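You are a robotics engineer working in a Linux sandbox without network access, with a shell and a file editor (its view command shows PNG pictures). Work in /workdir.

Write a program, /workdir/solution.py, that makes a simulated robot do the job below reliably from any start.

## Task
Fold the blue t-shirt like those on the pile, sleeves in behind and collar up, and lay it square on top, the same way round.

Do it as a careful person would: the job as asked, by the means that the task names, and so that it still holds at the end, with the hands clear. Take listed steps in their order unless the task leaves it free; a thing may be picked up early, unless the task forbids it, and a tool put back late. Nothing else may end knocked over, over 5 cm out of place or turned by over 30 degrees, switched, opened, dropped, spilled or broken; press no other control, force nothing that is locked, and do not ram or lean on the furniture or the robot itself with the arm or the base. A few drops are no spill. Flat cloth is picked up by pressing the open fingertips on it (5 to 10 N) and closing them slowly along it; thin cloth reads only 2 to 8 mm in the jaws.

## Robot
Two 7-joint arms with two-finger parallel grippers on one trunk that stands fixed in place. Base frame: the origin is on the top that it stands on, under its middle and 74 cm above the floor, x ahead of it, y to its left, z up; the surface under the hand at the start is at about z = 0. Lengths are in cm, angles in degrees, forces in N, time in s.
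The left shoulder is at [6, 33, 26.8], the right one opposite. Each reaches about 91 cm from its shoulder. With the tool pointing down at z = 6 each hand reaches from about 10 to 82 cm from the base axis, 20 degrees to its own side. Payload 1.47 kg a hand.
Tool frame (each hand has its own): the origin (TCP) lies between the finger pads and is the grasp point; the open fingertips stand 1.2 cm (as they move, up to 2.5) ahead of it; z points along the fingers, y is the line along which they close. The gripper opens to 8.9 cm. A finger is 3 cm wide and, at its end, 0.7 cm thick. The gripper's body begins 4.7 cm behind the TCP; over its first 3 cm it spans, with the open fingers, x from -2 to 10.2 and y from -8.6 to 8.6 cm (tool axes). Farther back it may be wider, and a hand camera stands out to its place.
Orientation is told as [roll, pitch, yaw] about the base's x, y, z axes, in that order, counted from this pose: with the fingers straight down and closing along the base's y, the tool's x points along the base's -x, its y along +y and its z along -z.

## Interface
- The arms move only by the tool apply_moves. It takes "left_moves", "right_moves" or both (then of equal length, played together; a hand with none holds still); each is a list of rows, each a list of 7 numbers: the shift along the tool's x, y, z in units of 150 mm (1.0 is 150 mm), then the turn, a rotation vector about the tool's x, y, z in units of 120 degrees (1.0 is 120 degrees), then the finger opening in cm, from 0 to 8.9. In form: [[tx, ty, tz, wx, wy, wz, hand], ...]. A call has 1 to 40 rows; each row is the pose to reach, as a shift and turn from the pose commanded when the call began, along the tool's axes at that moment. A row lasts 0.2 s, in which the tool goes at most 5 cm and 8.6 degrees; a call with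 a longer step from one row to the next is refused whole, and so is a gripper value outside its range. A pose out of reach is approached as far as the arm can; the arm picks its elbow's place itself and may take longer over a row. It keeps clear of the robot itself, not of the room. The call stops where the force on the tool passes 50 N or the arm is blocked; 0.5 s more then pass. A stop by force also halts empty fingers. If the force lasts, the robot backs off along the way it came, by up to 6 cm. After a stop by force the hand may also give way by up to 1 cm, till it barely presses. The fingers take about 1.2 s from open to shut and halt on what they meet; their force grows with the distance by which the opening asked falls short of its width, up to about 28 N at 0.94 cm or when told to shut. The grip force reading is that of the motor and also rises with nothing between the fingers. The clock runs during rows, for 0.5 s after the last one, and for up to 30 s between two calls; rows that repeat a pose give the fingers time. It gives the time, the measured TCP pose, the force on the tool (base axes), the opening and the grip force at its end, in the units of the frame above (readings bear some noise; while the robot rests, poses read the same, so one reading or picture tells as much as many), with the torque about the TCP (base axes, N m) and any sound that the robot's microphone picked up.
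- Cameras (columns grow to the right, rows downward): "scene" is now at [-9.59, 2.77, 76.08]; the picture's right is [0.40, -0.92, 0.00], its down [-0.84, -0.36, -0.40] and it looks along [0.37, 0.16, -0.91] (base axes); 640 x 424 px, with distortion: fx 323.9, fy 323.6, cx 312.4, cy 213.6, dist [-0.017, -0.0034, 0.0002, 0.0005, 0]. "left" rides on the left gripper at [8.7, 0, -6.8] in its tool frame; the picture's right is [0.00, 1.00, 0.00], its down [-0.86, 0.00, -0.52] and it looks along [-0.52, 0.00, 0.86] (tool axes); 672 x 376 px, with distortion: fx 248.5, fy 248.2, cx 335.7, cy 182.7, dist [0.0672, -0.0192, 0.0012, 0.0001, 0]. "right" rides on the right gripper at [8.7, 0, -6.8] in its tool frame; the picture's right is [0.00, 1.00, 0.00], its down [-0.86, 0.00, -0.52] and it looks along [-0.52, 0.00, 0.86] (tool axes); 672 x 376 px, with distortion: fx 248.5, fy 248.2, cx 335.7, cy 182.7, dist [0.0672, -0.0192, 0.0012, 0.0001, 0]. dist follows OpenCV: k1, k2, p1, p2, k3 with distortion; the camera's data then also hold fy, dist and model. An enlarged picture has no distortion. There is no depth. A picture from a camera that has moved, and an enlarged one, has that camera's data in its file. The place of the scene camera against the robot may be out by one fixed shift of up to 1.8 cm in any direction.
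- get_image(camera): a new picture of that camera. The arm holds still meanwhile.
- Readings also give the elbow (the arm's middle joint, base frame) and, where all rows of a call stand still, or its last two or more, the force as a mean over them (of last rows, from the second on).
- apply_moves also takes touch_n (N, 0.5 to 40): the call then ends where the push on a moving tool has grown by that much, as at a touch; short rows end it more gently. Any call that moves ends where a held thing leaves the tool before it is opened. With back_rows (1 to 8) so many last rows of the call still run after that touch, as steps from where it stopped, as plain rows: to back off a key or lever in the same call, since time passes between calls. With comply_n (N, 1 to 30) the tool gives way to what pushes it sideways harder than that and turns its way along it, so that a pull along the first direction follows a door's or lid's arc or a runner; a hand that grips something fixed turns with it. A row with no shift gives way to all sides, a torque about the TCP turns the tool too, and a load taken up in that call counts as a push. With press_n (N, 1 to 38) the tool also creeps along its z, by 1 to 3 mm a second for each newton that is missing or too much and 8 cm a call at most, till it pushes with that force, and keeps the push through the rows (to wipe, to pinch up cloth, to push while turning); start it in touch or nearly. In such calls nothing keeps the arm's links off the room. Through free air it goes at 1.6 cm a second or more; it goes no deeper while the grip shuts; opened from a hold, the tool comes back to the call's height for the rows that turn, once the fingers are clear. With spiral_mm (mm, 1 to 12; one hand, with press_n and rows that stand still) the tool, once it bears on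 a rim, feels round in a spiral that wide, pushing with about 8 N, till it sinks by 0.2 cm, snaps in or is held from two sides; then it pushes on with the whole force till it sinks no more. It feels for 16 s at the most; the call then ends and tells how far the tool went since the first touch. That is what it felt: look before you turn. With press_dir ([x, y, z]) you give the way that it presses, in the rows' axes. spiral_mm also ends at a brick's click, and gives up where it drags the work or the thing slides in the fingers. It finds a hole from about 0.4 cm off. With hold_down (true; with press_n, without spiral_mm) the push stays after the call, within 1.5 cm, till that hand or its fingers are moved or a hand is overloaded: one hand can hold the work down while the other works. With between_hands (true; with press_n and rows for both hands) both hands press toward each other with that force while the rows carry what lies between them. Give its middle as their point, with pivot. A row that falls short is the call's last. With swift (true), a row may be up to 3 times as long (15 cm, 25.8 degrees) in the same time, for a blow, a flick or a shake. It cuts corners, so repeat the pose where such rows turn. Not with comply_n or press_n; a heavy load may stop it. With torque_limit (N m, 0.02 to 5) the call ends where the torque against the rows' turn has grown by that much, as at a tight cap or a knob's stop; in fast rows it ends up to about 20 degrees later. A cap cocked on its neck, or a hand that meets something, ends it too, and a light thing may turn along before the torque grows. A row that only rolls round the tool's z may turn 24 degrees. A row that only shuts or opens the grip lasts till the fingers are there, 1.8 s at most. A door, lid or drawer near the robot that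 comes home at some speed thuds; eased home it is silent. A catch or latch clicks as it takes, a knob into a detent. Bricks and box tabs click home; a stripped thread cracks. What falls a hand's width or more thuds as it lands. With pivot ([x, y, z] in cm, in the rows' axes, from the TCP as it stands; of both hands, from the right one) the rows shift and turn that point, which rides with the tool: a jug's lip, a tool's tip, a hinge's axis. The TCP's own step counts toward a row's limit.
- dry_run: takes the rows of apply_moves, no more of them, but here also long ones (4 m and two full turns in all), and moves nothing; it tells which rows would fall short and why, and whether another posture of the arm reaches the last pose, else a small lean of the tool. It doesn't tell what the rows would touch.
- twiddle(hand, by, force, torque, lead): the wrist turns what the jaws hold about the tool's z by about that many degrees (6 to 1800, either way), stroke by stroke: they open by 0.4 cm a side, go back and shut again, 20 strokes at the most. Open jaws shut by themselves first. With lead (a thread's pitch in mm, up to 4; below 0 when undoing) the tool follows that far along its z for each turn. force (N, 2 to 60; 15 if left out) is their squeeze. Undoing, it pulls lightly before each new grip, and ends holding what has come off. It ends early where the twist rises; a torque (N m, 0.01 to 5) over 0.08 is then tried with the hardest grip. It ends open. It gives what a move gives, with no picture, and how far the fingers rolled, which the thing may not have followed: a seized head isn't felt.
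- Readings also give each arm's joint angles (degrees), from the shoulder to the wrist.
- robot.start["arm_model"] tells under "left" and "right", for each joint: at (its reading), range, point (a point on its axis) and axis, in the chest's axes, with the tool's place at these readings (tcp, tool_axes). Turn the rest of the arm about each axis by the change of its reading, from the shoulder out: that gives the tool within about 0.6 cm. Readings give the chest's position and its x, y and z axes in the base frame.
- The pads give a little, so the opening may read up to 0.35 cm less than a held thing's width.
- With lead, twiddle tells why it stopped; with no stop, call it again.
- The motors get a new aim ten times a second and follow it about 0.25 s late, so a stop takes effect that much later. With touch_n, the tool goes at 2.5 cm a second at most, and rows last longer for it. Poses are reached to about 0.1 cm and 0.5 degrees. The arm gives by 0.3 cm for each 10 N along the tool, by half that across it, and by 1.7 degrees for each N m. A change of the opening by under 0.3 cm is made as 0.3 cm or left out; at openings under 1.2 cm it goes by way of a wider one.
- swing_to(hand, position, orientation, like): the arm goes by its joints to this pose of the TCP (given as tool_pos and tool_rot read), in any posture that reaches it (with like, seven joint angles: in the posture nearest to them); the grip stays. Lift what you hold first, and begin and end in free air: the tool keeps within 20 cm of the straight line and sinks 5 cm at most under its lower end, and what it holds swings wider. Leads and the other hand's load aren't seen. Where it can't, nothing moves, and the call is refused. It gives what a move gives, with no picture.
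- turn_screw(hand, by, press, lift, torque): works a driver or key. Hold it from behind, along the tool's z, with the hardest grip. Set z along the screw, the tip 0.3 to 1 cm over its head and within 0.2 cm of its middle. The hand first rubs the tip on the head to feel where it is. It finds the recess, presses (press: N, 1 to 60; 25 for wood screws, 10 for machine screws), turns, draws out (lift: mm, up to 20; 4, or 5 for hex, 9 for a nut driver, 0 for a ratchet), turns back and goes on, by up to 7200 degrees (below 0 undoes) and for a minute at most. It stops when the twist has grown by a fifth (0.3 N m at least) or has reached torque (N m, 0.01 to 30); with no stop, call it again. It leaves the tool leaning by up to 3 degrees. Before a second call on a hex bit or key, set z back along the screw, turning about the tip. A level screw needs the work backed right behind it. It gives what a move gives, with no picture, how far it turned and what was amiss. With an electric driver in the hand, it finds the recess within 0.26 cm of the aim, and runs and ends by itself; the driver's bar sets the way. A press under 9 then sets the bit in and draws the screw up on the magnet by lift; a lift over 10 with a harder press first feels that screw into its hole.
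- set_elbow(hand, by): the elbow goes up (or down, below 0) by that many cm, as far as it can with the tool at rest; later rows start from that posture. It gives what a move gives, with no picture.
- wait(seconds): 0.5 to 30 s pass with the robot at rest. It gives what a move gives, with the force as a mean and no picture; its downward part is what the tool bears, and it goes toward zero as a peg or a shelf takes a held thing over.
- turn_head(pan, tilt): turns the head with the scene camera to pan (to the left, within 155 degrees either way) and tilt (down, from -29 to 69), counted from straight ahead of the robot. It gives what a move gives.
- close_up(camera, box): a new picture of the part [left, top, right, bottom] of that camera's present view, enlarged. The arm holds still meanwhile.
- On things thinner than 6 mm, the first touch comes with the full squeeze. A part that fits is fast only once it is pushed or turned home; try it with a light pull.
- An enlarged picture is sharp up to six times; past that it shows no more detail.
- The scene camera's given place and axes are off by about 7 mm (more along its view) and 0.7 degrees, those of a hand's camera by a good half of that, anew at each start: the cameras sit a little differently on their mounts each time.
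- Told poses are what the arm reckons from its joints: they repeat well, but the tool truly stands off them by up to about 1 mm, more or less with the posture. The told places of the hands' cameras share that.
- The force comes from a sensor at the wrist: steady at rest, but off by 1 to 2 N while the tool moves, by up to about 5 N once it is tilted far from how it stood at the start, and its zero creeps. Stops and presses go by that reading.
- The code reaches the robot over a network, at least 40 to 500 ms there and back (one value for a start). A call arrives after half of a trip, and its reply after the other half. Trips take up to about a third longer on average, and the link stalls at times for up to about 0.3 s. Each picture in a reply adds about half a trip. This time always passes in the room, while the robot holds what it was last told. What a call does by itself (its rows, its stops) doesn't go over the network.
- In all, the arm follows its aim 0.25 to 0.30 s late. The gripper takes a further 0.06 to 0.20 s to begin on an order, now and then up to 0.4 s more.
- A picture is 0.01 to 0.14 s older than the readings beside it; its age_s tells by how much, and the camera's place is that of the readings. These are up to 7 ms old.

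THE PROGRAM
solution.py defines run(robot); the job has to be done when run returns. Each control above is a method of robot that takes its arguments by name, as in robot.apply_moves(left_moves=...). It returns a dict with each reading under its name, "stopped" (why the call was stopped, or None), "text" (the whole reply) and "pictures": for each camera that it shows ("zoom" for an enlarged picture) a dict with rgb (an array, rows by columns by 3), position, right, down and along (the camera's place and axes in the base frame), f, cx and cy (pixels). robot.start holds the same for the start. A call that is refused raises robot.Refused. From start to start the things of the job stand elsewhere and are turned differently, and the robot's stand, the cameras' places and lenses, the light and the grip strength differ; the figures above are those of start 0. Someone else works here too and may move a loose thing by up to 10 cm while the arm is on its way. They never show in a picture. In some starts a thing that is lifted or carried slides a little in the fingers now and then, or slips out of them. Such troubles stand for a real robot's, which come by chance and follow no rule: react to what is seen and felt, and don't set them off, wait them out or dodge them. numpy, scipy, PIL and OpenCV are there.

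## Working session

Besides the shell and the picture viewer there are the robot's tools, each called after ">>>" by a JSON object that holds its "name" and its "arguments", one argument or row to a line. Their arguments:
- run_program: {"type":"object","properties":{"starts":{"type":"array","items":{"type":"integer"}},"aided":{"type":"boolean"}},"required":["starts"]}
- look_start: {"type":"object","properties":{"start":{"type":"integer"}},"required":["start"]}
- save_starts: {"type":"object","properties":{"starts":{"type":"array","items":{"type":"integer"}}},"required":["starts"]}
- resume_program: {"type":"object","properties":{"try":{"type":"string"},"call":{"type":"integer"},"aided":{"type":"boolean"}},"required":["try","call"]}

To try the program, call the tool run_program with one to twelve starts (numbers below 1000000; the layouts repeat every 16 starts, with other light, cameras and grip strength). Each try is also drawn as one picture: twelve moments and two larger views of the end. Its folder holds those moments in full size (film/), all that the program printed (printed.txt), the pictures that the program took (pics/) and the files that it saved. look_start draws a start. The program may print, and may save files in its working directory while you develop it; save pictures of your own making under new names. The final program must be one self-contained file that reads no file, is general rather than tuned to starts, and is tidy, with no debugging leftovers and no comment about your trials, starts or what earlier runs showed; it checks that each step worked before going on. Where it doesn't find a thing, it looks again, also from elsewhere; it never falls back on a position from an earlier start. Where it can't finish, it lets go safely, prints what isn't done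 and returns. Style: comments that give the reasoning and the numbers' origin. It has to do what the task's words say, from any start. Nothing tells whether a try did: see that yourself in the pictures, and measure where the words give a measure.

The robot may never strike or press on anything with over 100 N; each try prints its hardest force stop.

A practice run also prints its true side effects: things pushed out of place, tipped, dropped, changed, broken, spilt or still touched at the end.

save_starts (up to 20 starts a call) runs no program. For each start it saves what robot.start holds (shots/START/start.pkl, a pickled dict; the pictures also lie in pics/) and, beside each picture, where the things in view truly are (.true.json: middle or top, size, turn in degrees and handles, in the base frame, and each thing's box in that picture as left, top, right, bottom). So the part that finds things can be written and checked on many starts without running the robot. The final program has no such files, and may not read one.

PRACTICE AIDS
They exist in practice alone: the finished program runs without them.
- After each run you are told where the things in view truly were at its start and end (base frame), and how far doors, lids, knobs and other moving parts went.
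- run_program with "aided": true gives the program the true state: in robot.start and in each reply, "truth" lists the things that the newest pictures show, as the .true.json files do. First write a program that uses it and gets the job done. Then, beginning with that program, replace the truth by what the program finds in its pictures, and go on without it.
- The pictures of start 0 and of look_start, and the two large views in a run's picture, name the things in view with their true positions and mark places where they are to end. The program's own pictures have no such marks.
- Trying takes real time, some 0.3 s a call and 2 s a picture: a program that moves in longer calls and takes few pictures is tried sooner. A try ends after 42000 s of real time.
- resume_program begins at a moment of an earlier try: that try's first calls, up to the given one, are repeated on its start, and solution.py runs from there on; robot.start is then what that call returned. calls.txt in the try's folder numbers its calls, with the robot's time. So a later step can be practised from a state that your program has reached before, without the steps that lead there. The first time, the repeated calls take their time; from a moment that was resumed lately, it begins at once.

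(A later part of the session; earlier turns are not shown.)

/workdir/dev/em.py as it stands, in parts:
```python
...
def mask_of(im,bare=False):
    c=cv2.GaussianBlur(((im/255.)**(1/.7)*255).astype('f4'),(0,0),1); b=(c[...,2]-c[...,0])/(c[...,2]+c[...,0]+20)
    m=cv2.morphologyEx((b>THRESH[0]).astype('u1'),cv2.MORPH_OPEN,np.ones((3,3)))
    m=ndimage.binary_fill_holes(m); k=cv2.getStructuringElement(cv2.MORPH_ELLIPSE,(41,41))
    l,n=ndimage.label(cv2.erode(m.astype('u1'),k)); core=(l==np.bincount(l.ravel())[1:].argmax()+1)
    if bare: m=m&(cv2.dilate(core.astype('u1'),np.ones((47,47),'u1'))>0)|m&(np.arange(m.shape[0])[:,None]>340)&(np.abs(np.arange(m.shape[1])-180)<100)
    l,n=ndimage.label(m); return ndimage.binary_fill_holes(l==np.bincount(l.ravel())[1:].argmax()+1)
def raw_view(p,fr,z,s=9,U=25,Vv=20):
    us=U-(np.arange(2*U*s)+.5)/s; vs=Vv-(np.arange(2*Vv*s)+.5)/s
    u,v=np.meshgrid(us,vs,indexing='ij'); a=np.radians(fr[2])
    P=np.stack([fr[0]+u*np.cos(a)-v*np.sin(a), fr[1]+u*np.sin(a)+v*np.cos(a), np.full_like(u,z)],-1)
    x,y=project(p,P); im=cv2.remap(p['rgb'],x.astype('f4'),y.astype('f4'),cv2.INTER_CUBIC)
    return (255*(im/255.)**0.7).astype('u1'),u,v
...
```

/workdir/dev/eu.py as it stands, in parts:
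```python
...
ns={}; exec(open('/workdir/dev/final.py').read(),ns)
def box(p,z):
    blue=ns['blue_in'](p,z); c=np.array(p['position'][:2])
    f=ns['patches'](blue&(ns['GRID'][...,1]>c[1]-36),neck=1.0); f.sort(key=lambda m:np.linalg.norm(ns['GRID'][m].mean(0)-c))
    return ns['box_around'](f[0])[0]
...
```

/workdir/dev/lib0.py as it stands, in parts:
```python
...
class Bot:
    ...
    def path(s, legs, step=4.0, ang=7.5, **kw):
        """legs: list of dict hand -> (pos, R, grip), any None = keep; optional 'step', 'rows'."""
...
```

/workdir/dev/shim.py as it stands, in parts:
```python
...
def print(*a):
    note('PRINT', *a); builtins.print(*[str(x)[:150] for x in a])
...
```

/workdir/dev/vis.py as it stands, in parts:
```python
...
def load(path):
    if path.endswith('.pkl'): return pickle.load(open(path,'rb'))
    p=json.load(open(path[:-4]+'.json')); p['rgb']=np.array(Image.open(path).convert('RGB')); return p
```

View /tmp/m.png

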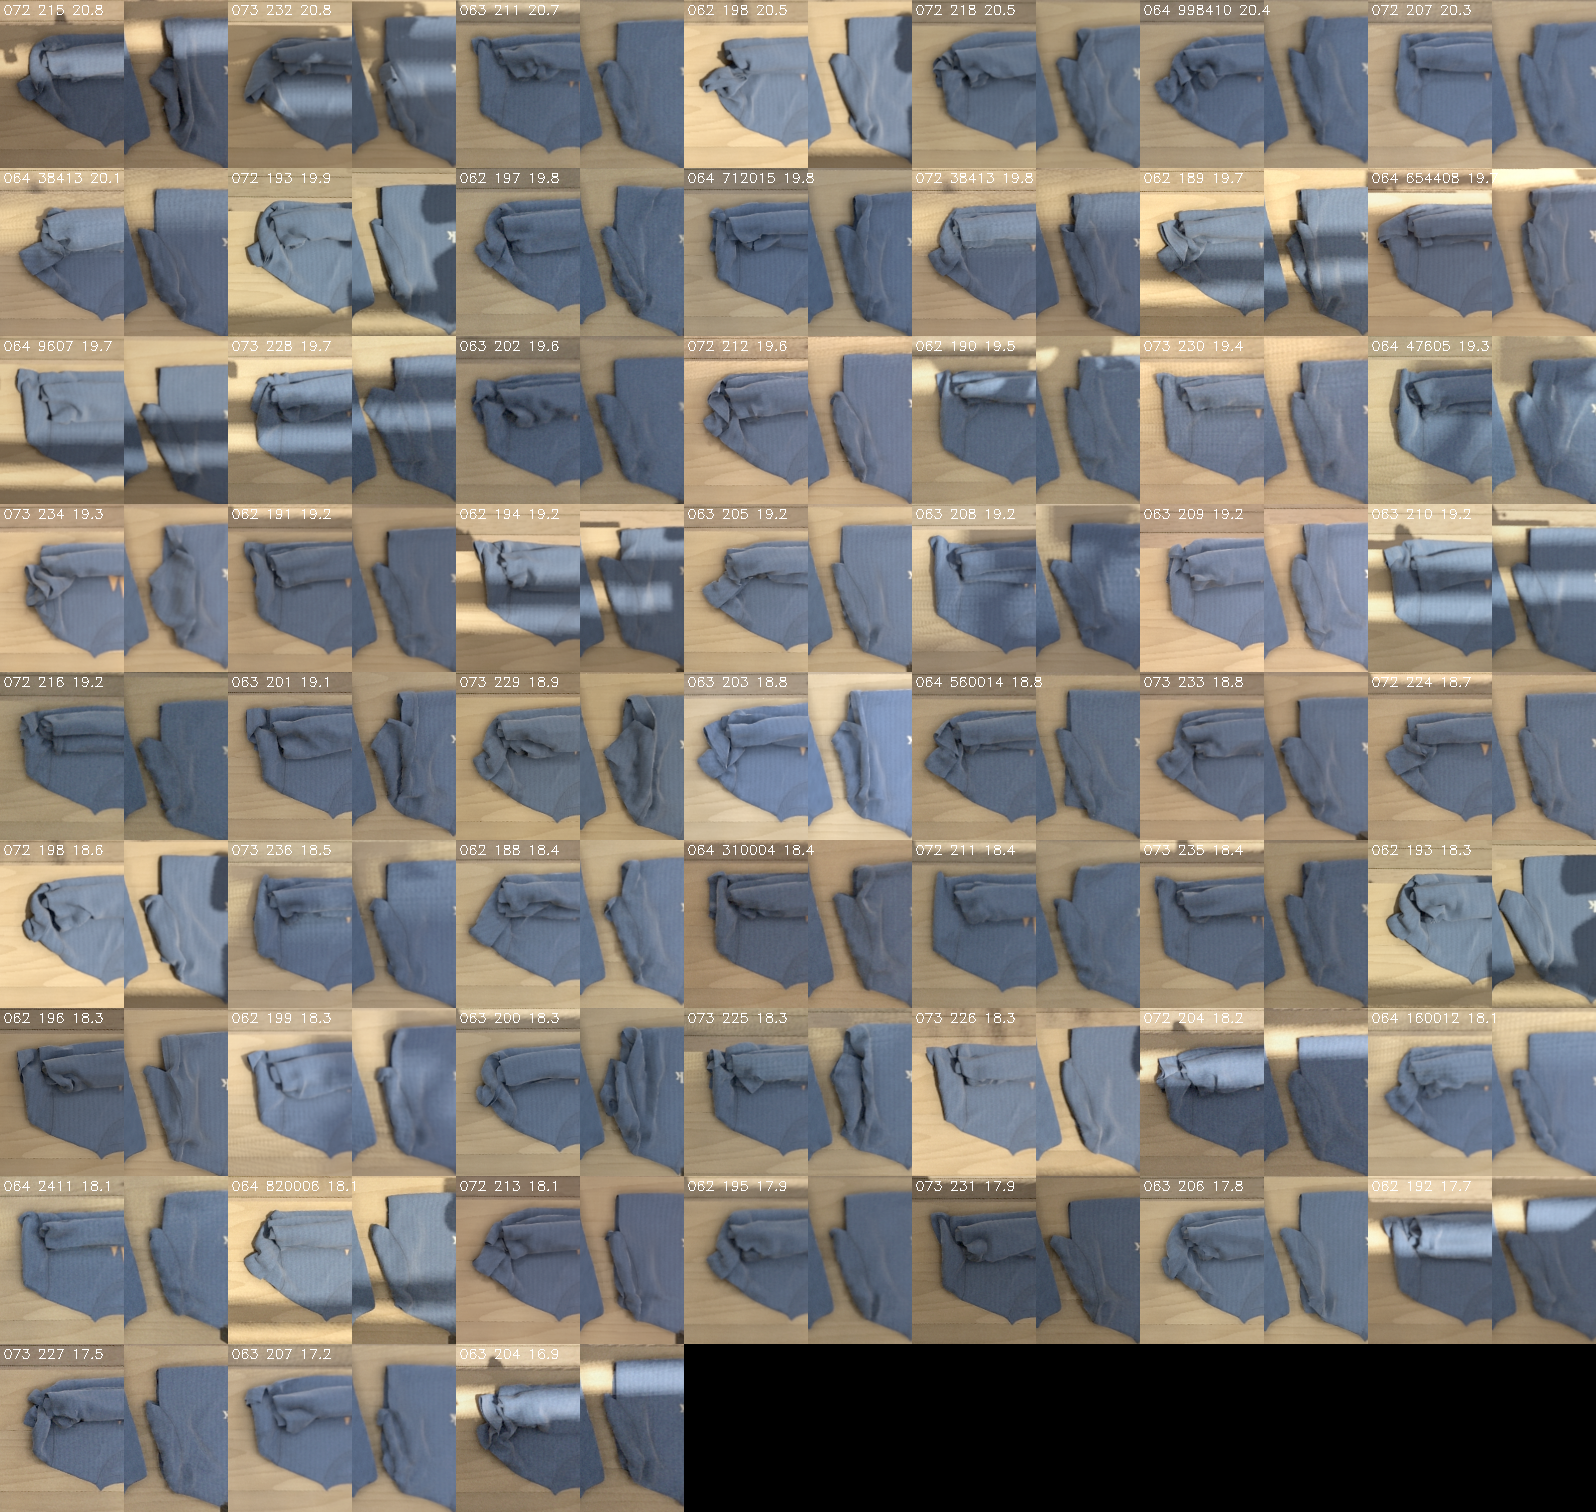

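>>> {"name": "run_program", "arguments": {
  "starts": [237,238,239,240,241,242,243,244,245,246,247,248]
}}

```text
start 237: the program ran to its end; ended at 183 s after 81 calls; force stops 0; side effects: none; picture: runs/074_start237/film.png
truly, at the start (base frame, cm): blue t-shirt middle [29.2, -1.8, 0.8], its own corners (two of the hem, then the upper outer ends) [[45.9, -22.0, 1.6], [43.3, 14.0, 1.6], [14.4, 24.5, 0.3], [20.5, -16.0, 0.9]], the middle of its top edge [10.9, -6.9, 0.6], 55% lying open
truly, at the end (base frame, cm): blue t-shirt middle [38.5, 53.3, 5.1], its own corners (two of the hem, then the upper outer ends) [[27.9, 50.2, 4.1], [24.5, 58.7, 4.4], [33.2, 47.7, 4.1], [40.6, 46.8, 4.9]], the middle of its top edge [20.1, 51.0, 4.1], 30% lying open; folded blue t-shirt middle [36.4, 53.1, 2.9], turned 98.0 degrees; folded blue t-shirt middle [35.0, 52.0, 0.9], turned 97.0 degrees
The shirt lies folded on the pile.

start 238: the program ran to its end; ended at 195 s after 83 calls; force stops 0; side effects: none; picture: runs/074_start238/film.png
truly, at the start (base frame, cm): blue t-shirt middle [31.8, 17.0, 0.8], its own corners (two of the hem, then the upper outer ends) [[48.0, -3.5, 1.6], [46.3, 32.5, 1.6], [17.7, 43.7, 0.3], [22.8, 3.0, 0.9]], the middle of its top edge [13.4, 12.4, 0.6], 55% lying open; folded blue t-shirt middle [27.2, 70.3, 2.9], turned 112.0 degrees; folded blue t-shirt middle [26.2, 70.0, 0.9], turned 109.0 degrees
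truly, at the end (base frame, cm): blue t-shirt middle [28.0, 70.8, 4.9], its own corners (two of the hem, then the upper outer ends) [[20.9, 61.6, 5.5], [15.1, 69.7, 4.4], [22.6, 62.2, 4.0], [21.2, 72.7, 4.8]], the middle of its top edge [11.2, 62.5, 4.1], 31% lying open
The shirt lies folded on the pile.

start 239: the program ran to its end; ended at 201 s after 83 calls; force stops 0; side effects: none; picture: runs/074_start239/film.png
truly, at the start (base frame, cm): blue t-shirt middle [35.0, 10.7, 0.8], its own corners (two of the hem, then the upper outer ends) [[51.3, -9.8, 1.6], [49.4, 26.2, 1.6], [20.8, 37.3, 0.3], [26.0, -3.3, 0.9]], the middle of its top edge [16.7, 6.1, 0.6], 55% lying open
truly, at the end (base frame, cm): blue t-shirt middle [38.6, 67.5, 5.1], its own corners (two of the hem, then the upper outer ends) [[25.2, 63.8, 5.3], [28.3, 69.7, 4.5], [28.9, 61.8, 4.0], [33.4, 72.8, 5.3]], the middle of its top edge [20.7, 71.7, 4.1], 29% lying open
The shirt lies folded on the pile.

start 240: the program ran to its end; ended at 210 s after 99 calls; force stops 0; side effects: none; picture: runs/074_start240/film.png
truly, at the start (base frame, cm): blue t-shirt middle [29.4, 14.8, 0.8], its own corners (two of the hem, then the upper outer ends) [[41.3, -8.5, 1.6], [46.5, 27.2, 1.6], [20.6, 43.6, 0.3], [17.8, 2.8, 0.9]], the middle of its top edge [10.5, 13.8, 0.6], 55% lying open
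truly, at the end (base frame, cm): blue t-shirt middle [29.6, 74.2, 5.1], its own corners (two of the hem, then the upper outer ends) [[17.0, 72.3, 4.5], [20.2, 77.7, 5.5], [22.1, 69.0, 4.0], [24.7, 80.1, 5.3]], the middle of its top edge [11.8, 80.1, 4.1], 29% lying open
The shirt lies folded on the pile.

start 241: the program ran to its end; ended at 238 s after 97 calls; force stops 0; side effects: none; picture: runs/074_start241/film.png
truly, at the start (base frame, cm): blue t-shirt middle [27.6, -5.7, 0.8], its own corners (two of the hem, then the upper outer ends) [[46.4, -23.9, 1.6], [39.9, 11.5, 1.6], [10.1, 18.8, 0.3], [20.5, -20.8, 0.9]], the middle of its top edge [10.0, -12.7, 0.6], 55% lying open
truly, at the end (base frame, cm): blue t-shirt middle [21.6, 57.2, 5.0], its own corners (two of the hem, then the upper outer ends) [[9.6, 50.3, 5.6], [11.4, 59.2, 4.5], [12.1, 51.7, 4.0], [15.9, 62.0, 4.9]], the middle of its top edge [3.0, 60.5, 4.1], 30% lying open
The shirt lies folded on the pile.

start 242: the program ran to its end; ended at 219 s after 97 calls; force stops 0; side effects: none; picture: runs/074_start242/film.png
truly, at the start (base frame, cm): blue t-shirt middle [31.8, 4.5, 0.8], its own corners (two of the hem, then the upper outer ends) [[49.5, -14.8, 1.6], [45.1, 21.0, 1.6], [15.7, 30.0, 0.3], [23.8, -10.1, 0.9]], the middle of its top edge [13.8, -1.4, 0.6], 55% lying open; folded blue t-shirt middle [23.0, 59.2, 2.9], turned 85.0 degrees; folded blue t-shirt middle [21.3, 59.6, 0.9], turned 83.0 degrees
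truly, at the end (base frame, cm): blue t-shirt middle [25.4, 59.2, 5.0], its own corners (two of the hem, then the upper outer ends) [[12.8, 53.8, 5.0], [14.2, 63.3, 5.0], [17.8, 53.9, 4.0], [20.7, 64.1, 5.6]], the middle of its top edge [7.1, 59.4, 4.1], 30% lying open
The shirt lies folded on the pile.

start 243: the program ran to its end; ended at 204 s after 84 calls; force stops 0; side effects: none; picture: runs/074_start243/film.png
truly, at the start (base frame, cm): blue t-shirt middle [30.1, -3.5, 0.8], its own corners (two of the hem, then the upper outer ends) [[51.4, -18.8, 1.6], [39.8, 15.4, 1.6], [9.2, 18.2, 0.3], [25.3, -19.4, 0.9]], the middle of its top edge [13.7, -13.0, 0.6], 55% lying open
truly, at the end (base frame, cm): blue t-shirt middle [38.2, 56.3, 4.9], its own corners (two of the hem, then the upper outer ends) [[25.6, 46.5, 5.0], [27.4, 58.5, 4.3], [31.0, 51.0, 4.0], [31.9, 60.9, 4.9]], the middle of its top edge [19.5, 58.1, 4.1], 30% lying open; folded blue t-shirt middle [36.7, 55.9, 2.9], turned 87.0 degrees
The shirt lies folded on the pile.

start 244: the program ran to its end; ended at 197 s after 81 calls; force stops 0; side effects: none; picture: runs/074_start244/film.png
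truly, at the start (base frame, cm): blue t-shirt middle [33.6, 11.5, 0.8], its own corners (two of the hem, then the upper outer ends) [[52.2, -6.9, 1.6], [46.1, 28.6, 1.6], [16.4, 36.3, 0.3], [26.3, -3.4, 0.9]], the middle of its top edge [15.9, 4.8, 0.6], 55% lying open
truly, at the end (base frame, cm): blue t-shirt middle [33.1, 64.6, 4.9], its own corners (two of the hem, then the upper outer ends) [[20.0, 56.5, 4.2], [22.2, 63.6, 4.4], [24.4, 57.6, 4.0], [27.5, 68.7, 4.8]], the middle of its top edge [14.8, 63.1, 4.1], 30% lying open
The shirt lies folded on the pile.

start 245: the program ran to its end; ended at 183 s after 81 calls; force stops 0; side effects: none; picture: runs/074_start245/film.png
truly, at the start (base frame, cm): blue t-shirt middle [33.3, 12.5, 0.8], its own corners (two of the hem, then the upper outer ends) [[50.9, -6.8, 1.6], [46.6, 28.9, 1.6], [17.3, 38.1, 0.3], [25.2, -2.1, 0.9]], the middle of its top edge [15.3, 6.6, 0.6], 55% lying open; folded blue t-shirt middle [31.6, 62.3, 2.9], turned 85.0 degrees; folded blue t-shirt middle [29.9, 62.6, 0.9], turned 82.0 degrees
truly, at the end (base frame, cm): blue t-shirt middle [34.1, 61.4, 5.1], its own corners (two of the hem, then the upper outer ends) [[21.0, 53.6, 5.3], [23.6, 63.5, 4.4], [26.4, 55.6, 4.0], [33.5, 52.4, 4.7]], the middle of its top edge [15.4, 63.8, 4.1], 29% lying open
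The shirt lies folded on the pile.

start 246: the program ran to its end; ended at 184 s after 81 calls; force stops 0; side effects: none; picture: runs/074_start246/film.png
truly, at the start (base frame, cm): blue t-shirt middle [35.1, 8.6, 0.8], its own corners (two of the hem, then the upper outer ends) [[53.8, -9.8, 1.6], [47.5, 25.7, 1.6], [17.8, 33.2, 0.3], [27.9, -6.5, 0.9]], the middle of its top edge [17.5, 1.7, 0.6], 55% lying open; folded blue t-shirt middle [38.4, 62.0, 2.9], turned 94.0 degrees; folded blue t-shirt middle [36.9, 61.2, 0.9], turned 91.0 degrees
truly, at the end (base frame, cm): blue t-shirt middle [40.3, 63.4, 5.1], its own corners (two of the hem, then the upper outer ends) [[26.6, 54.1, 4.3], [32.7, 64.6, 4.7], [33.9, 56.3, 4.0], [33.6, 66.8, 5.8]], the middle of its top edge [21.2, 61.3, 4.1], 30% lying open
The shirt lies folded on the pile.

start 247: the program ran to its end; ended at 214 s after 96 calls; force stops 0; side effects: none; picture: runs/074_start247/film.png
truly, at the start (base frame, cm): blue t-shirt middle [32.0, 0.4, 0.8], its own corners (two of the hem, then the upper outer ends) [[50.0, -18.6, 1.6], [45.0, 17.1, 1.6], [15.6, 25.6, 0.3], [24.3, -14.4, 0.9]], the middle of its top edge [14.2, -5.9, 0.6], 55% lying open; folded blue t-shirt middle [29.6, 58.9, 2.9], turned 74.0 degrees; folded blue t-shirt middle [28.1, 58.2, 0.9], turned 72.0 degrees
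truly, at the end (base frame, cm): blue t-shirt middle [31.7, 57.7, 5.1], its own corners (two of the hem, then the upper outer ends) [[19.8, 54.9, 4.4], [21.5, 63.8, 4.4], [22.1, 53.9, 4.3], [29.8, 47.4, 6.0]], the middle of its top edge [13.8, 63.0, 4.1], 29% lying open
The shirt lies folded on the pile.

start 248: the program ran to its end; ended at 242 s after 97 calls; force stops 0; side effects: none; picture: runs/074_start248/film.png
truly, at the start (base frame, cm): blue t-shirt middle [31.7, -3.1, 0.8], its own corners (two of the hem, then the upper outer ends) [[46.4, -24.8, 1.6], [47.3, 11.2, 1.6], [19.6, 24.4, 0.3], [21.7, -16.4, 0.9]], the middle of its top edge [13.1, -6.4, 0.6], 55% lying open; folded blue t-shirt middle [22.3, 58.4, 2.9], turned 108.0 degrees; folded blue t-shirt middle [21.2, 57.7, 0.9], turned 105.0 degrees
truly, at the end (base frame, cm): blue t-shirt middle [25.2, 59.7, 5.0], its own corners (two of the hem, then the upper outer ends) [[16.0, 50.4, 5.3], [14.0, 59.1, 4.4], [20.1, 51.4, 4.2], [18.4, 62.2, 4.9]], the middle of its top edge [7.7, 54.1, 4.1], 29% lying open
The shirt lies folded on the pile.
```

```bash
cd /workdir && rm -f /tmp/m.png /tmp/e.png; python3 dev/eu.py 074
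```

```text
      left n/m/f | right n/m/f | far l/m/r | neck l/r
237 [ 13.9  14.3  14.3 -13.9 -14.4 -15.2  17.9  17.6  18.1 -17.7 -17.7] LxW 35.6 x 28.7 over 0.9 short 1.0 | end 35.6 x 28.7
238 [ 14.3  14.5  14.2 -14.4 -13.9 -14.2  18.1  17.7  18.1 -18.5 -18.5] LxW 36.4 x 28.5 over 0.2 short 0.9 | end 36.0 x 28.6
239 [ 13.7  13.8  12.9 -14.2 -14.1 -14.4  19.5  18.6  18.4 -17.6 -17.6] LxW 36.4 x 27.7 over 0.9 short 1.4 | end 36.6 x 27.7
240 [ 14.1  14.1  13.6 -13.8 -13.5 -13.8  19.2  18.4  17.8 -17.8 -17.7] LxW 36.2 x 27.6 over 0.6 short 0.9 | end 36.2 x 27.6
241 [ 14.4  14.1  13.2 -13.7 -13.7 -14.2  18.4  17.9  17.5 -18.1 -18.2] LxW 36.1 x 27.7 over 0.1 short 1.1 | end 35.6 x 27.7
242 [ 13.9  13.8  13.1 -13.9 -13.2 -13.6  17.5  17.3  17.4 -17.8 -16.9] LxW 34.8 x 27.2 over -0.4 short 1.7 | end 32.6 x 27.1
243 [ 15.1  14.5  14.3 -13.7 -13.8 -14.7  18.7  17.7  17.2 -18.5 -18.6] LxW 36.4 x 28.7 over 0.8 short 1.4 | end 36.5 x 28.7
244 [ 14.3  13.8  13.5 -13.9 -14.2 -14.6  18.8  18.2  17.7 -18.1 -18.1] LxW 36.3 x 28.1 over 0.3 short 0.9 | end 36.4 x 28.1
245 [ 13.8  13.7  13.3 -13.6 -13.5 -14.3  19.2  18.4  18.1 -17.6 -17.7] LxW 36.2 x 27.4 over 0.6 short 1.0 | end 36.3 x 27.4
246 [ 13.6  13.8  13.5 -13.6 -13.5 -13.7  19.5  19.4  17.9 -17.4 -16.9] LxW 36.1 x 27.3 over 0.9 short 1.7 | end 36.2 x 27.3
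247 [ 14.2  13.8  12.9 -13.6 -13.6 -13.9  18.5  17.7  17.6 -17.9 -17.6] LxW 35.7 x 27.4 over -0.1 short 1.4 | end 35.8 x 27.4
248 [ 13.7  13.9  12.9 -13.8 -13.8 -14.1  18.8  18.1  18.1 -18.3 -17.7] LxW 36.3 x 27.4 over 0.2 short 1.4 | end 36.0 x 27.2
mean [ 14.1  14.0  13.5 -13.9 -13.8 -14.2  18.7  18.1  17.8 -17.9 -17.8] 
sd   [0.4 0.3 0.5 0.2 0.3 0.4 0.6 0.5 0.3 0.3 0.5] 
bare [ 14.0  13.6  13.2 -13.8 -13.6 -13.5  17.6  17.7  17.3 -17.3 -17.2]
```

View /tmp/e.png

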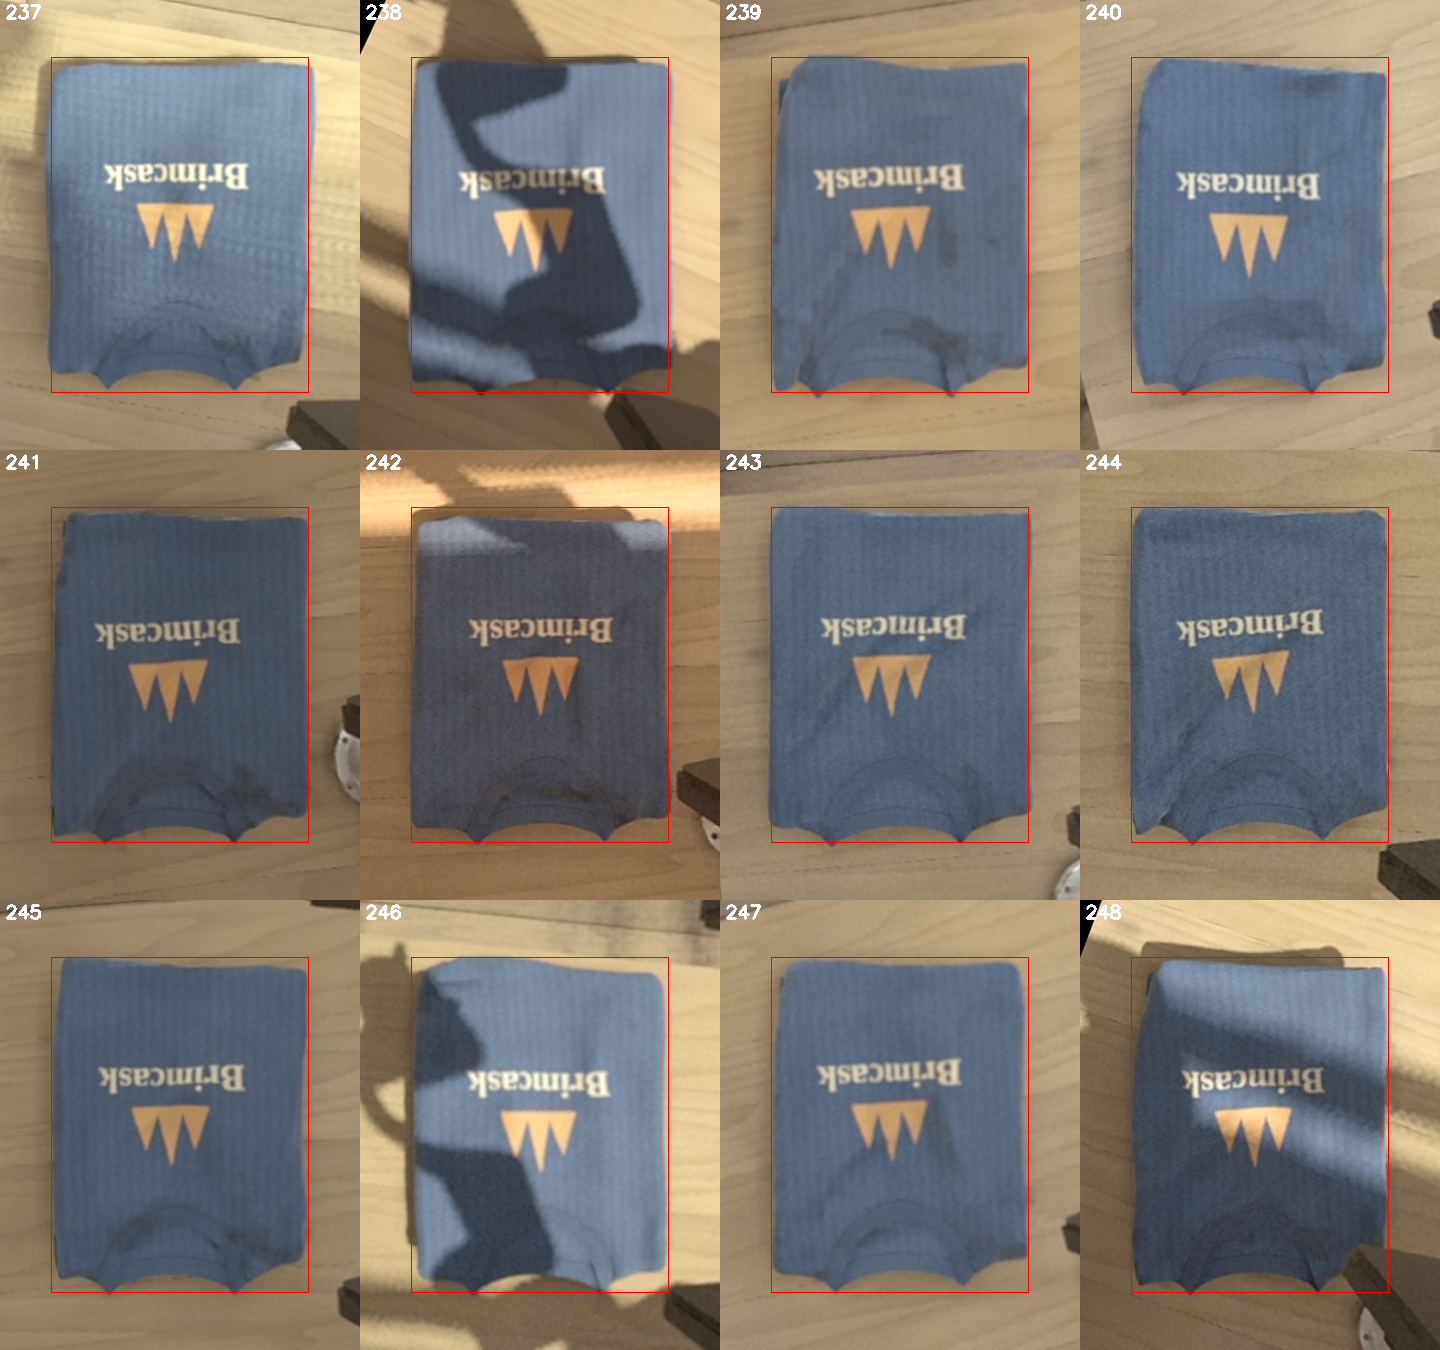

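```bash
cd /workdir && rm -f /tmp/m.png && cat > /tmp/ck.py <<'E'
import sys, glob; sys.path.insert(0,'/workdir/dev')
exec(open('/workdir/dev/eu.py').read().split("run=sys.argv[1]")[0])
from em import raw_view, mask_of
T={237:[[27.9,50.2],[24.5,58.7],[33.2,47.7],[40.6,46.8]],238:[[20.9,61.6],[15.1,69.7],[22.6,62.2],[21.2,72.7]],239:[[25.2,63.8],[28.3,69.7],[28.9,61.8],[33.4,72.8]],
240:[[17,72.3],[20.2,77.7],[22.1,69],[24.7,80.1]],241:[[9.6,50.3],[11.4,59.2],[12.1,51.7],[15.9,62]],242:[[12.8,53.8],[14.2,63.3],[17.8,53.9],[20.7,64.1]],
243:[[25.6,46.5],[27.4,58.5],[31,51],[31.9,60.9]],244:[[20,56.5],[22.2,63.6],[24.4,57.6],[27.5,68.7]],245:[[21,53.6],[23.6,63.5],[26.4,55.6],[33.5,52.4]],
246:[[26.6,54.1],[32.7,64.6],[33.9,56.3],[33.6,66.8]],247:[[19.8,54.9],[21.5,63.8],[22.1,53.9],[29.8,47.4]],248:[[16,50.4],[14,59.1],[20.1,51.4],[18.4,62.2]]}
for s,pts in T.items():
    d=f'runs/074_start{s}'
    ps=[load(f) for f in sorted(glob.glob(d+'/pics/*_left.png')) if '/000_' not in f]; ps=[p for p in ps if p['position'][2]>48]
    home=box(ps[0],3.5); end=box(ps[-1],5.5)
    f=ns['patches'](ns['blue_in'](ps[-1],5.5),neck=1.0)[0]
    L=ns['local'](pts,end)
    print(s,'size',ns['box_around'](f)[1].round(1),'moved %.1f cm %.1f deg'%(np.linalg.norm((end-home)[:2]),end[2]-home[2]),'hem/sleeve max |u|,|v|',np.abs(L).max(0).round(1))
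    if s==242:
        im,u,v=raw_view(ps[-1],end,5.5); m=mask_of(im)
        Image.fromarray(np.hstack([im,np.dstack([m*255]*3).astype('u1')])).save('/tmp/m.png')
E
python3 /tmp/ck.py; md5sum solution.py runs/074_start248/solution.py runs/073_start225/solution.py
```

```text
237 size [35.7 29.7] moved 0.5 cm 2.2 deg hem/sleeve max |u|,|v| [11.4  7.9]
238 size [36.2 29.1] moved 0.4 cm 3.4 deg hem/sleeve max |u|,|v| [11.3  5.3]
239 size [37.4 28.5] moved 0.4 cm 1.2 deg hem/sleeve max |u|,|v| [11.1  7. ]
240 size [36.8 28. ] moved 1.7 cm 2.6 deg hem/sleeve max |u|,|v| [10.9  6.9]
241 size [36.  28.4] moved 0.9 cm 0.8 deg hem/sleeve max |u|,|v| [10.3  8. ]
242 size [34.5 28.1] moved 0.8 cm 3.4 deg hem/sleeve max |u|,|v| [11.4  5.8]
243 size [37.1 28.8] moved 0.9 cm -0.6 deg hem/sleeve max |u|,|v| [10.4 11. ]
244 size [37.  28.4] moved 0.2 cm -0.7 deg hem/sleeve max |u|,|v| [11.9  7. ]
245 size [36.9 27.9] moved 1.0 cm 0.3 deg hem/sleeve max |u|,|v| [10.7  8.7]
246 size [36.8 27.8] moved 0.6 cm 1.5 deg hem/sleeve max |u|,|v| [12.7  7.7]
247 size [36.3 27.9] moved 0.5 cm 0.4 deg hem/sleeve max |u|,|v| [ 9.6 10.7]
248 size [36.5 28. ] moved 1.3 cm 2.3 deg hem/sleeve max |u|,|v| [10.9  6.3]
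a25432fce1c63743807fe6d72490009b  solution.py
a25432fce1c63743807fe6d72490009b  runs/074_start248/solution.py
a25432fce1c63743807fe6d72490009b  runs/073_start225/solution.py
```

View /tmp/m.png

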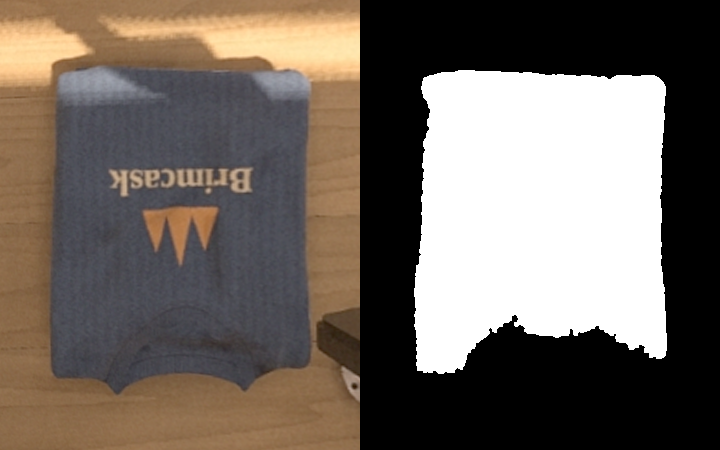

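View /workdir/runs/074_start246/film.png

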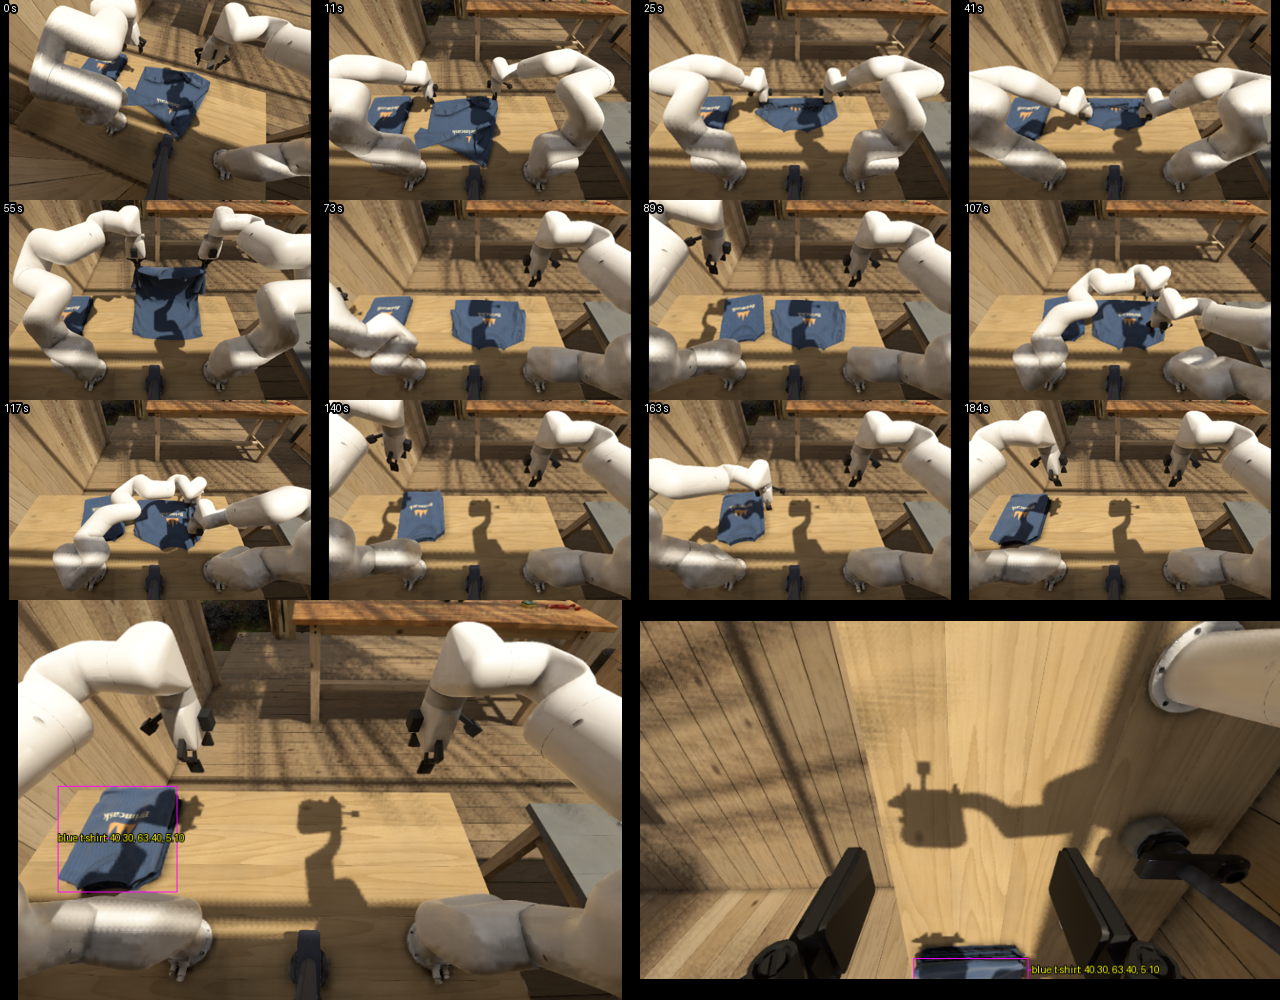

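```bash
cd /workdir && cat > /tmp/col.py <<'E'
import sys, glob; sys.path.insert(0,'/workdir/dev')
from vis import *
from multiprocessing import Pool
ns={}; exec(open('/workdir/dev/final.py').read(),ns)
def one(a):
    d,cam=a
    fs=[f for f in sorted(glob.glob(d+f'/pics/*_{cam}.png')) if '/000_' not in f]
    if len(fs)<3: return None
    f=fs[4] if cam=='scene' and len(fs)>4 else fs[2]
    if cam=='scene': f=fs[0]
    p=load(f); c=cv2.GaussianBlur(ns['top_view'](p,0.7).astype('f4'),(0,0),0.8)
    b=(c[...,2]-c[...,0])/(c[...,2]+c[...,0]+20); w=np.median(b[b<-0.12]); th=max(w+.32,.01)
    P=ns['patches'](b>th,neck=1.0)
    if not P: return d,cam,w,th,np.nan,np.nan
    m=ns['shrunk'](P[0],1.0)&ns['shrunk'](b>th-0.12,0.75)
    return d,cam,w,th,np.percentile(b[m],3),np.median(b[m])
seen={}
for d in sorted(glob.glob('runs/0[4-7]*_start*')):
    if len(glob.glob(d+'/pics/*_right.png'))>=4: seen[d.split('start')[1]]=d
with Pool(6) as P: out=[o for o in P.map(one,[(d,c) for d in seen.values() for c in('left','right','scene')]) if o]
out.sort(key=lambda o:o[4]-o[3]); print(len(out))
for o in out[:14]: print(o[0],o[1],'wood %.2f th %.2f cloth p3 %.2f med %.2f'%o[2:])
print('margin pct',np.nanpercentile([o[4]-o[3] for o in out],[1,5,25,50]).round(2))
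out.sort(key=lambda o:o[2])
for o in out[:8]: print(o[0],o[1],'wood %.2f th %.2f cloth p3 %.2f med %.2f'%o[2:])
E
python3 /tmp/col.py
```

```text
372
runs/042_start160 scene wood -0.36 th 0.01 cloth p3 0.00 med 0.06
runs/074_start242 left wood -0.34 th 0.01 cloth p3 0.01 med 0.06
runs/074_start248 left wood -0.24 th 0.08 cloth p3 0.08 med 0.16
runs/040_start131 left wood -0.25 th 0.07 cloth p3 0.10 med 0.16
runs/062_start197 scene wood -0.34 th 0.01 cloth p3 0.04 med 0.08
runs/042_start158 left wood -0.22 th 0.10 cloth p3 0.12 med 0.17
runs/064_start820006 right wood -0.25 th 0.07 cloth p3 0.09 med 0.16
runs/052_start174 left wood -0.26 th 0.06 cloth p3 0.09 med 0.15
runs/052_start173 left wood -0.22 th 0.10 cloth p3 0.13 med 0.19
runs/064_start820006 left wood -0.27 th 0.05 cloth p3 0.09 med 0.14
runs/072_start193 left wood -0.24 th 0.08 cloth p3 0.11 med 0.16
runs/062_start189 left wood -0.27 th 0.05 cloth p3 0.09 med 0.14
runs/062_start194 left wood -0.25 th 0.07 cloth p3 0.10 med 0.16
runs/063_start210 left wood -0.22 th 0.10 cloth p3 0.13 med 0.19
margin pct [0.03 0.04 0.05 0.07]
runs/042_start160 scene wood -0.36 th 0.01 cloth p3 0.00 med 0.06
runs/062_start197 scene wood -0.34 th 0.01 cloth p3 0.04 med 0.08
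runs/074_start242 left wood -0.34 th 0.01 cloth p3 0.01 med 0.06
runs/072_start193 scene wood -0.31 th 0.01 cloth p3 0.08 med 0.12
runs/063_start210 right wood -0.29 th 0.03 cloth p3 0.07 med 0.13
runs/064_start9607 right wood -0.28 th 0.04 cloth p3 0.09 med 0.14
runs/040_start121 right wood -0.28 th 0.04 cloth p3 0.11 med 0.16
runs/042_start157 scene wood -0.28 th 0.04 cloth p3 0.10 med 0.15
```

```bash
cd /workdir && grep -n -i "truth\|debug\|trial\|earlier run\|start [0-9]\|open(\|pickle\|imwrite\|\.save(\|TODO" solution.py; grep -n "print(" solution.py; python3 -m pyflakes solution.py 2>&1 | head; cmp solution.py runs/074_start248/solution.py && echo "same as last run"
```

```text
975:                print(f'Trouble: {trouble}.')
979:                print(f'Trouble while letting go: {trouble}.')
1010:    print('Not done: ' + '; '.join(undone) + '.' if undone else 'The shirt lies folded on the pile.')
python3.13: No module named pyflakes
same as last run
```

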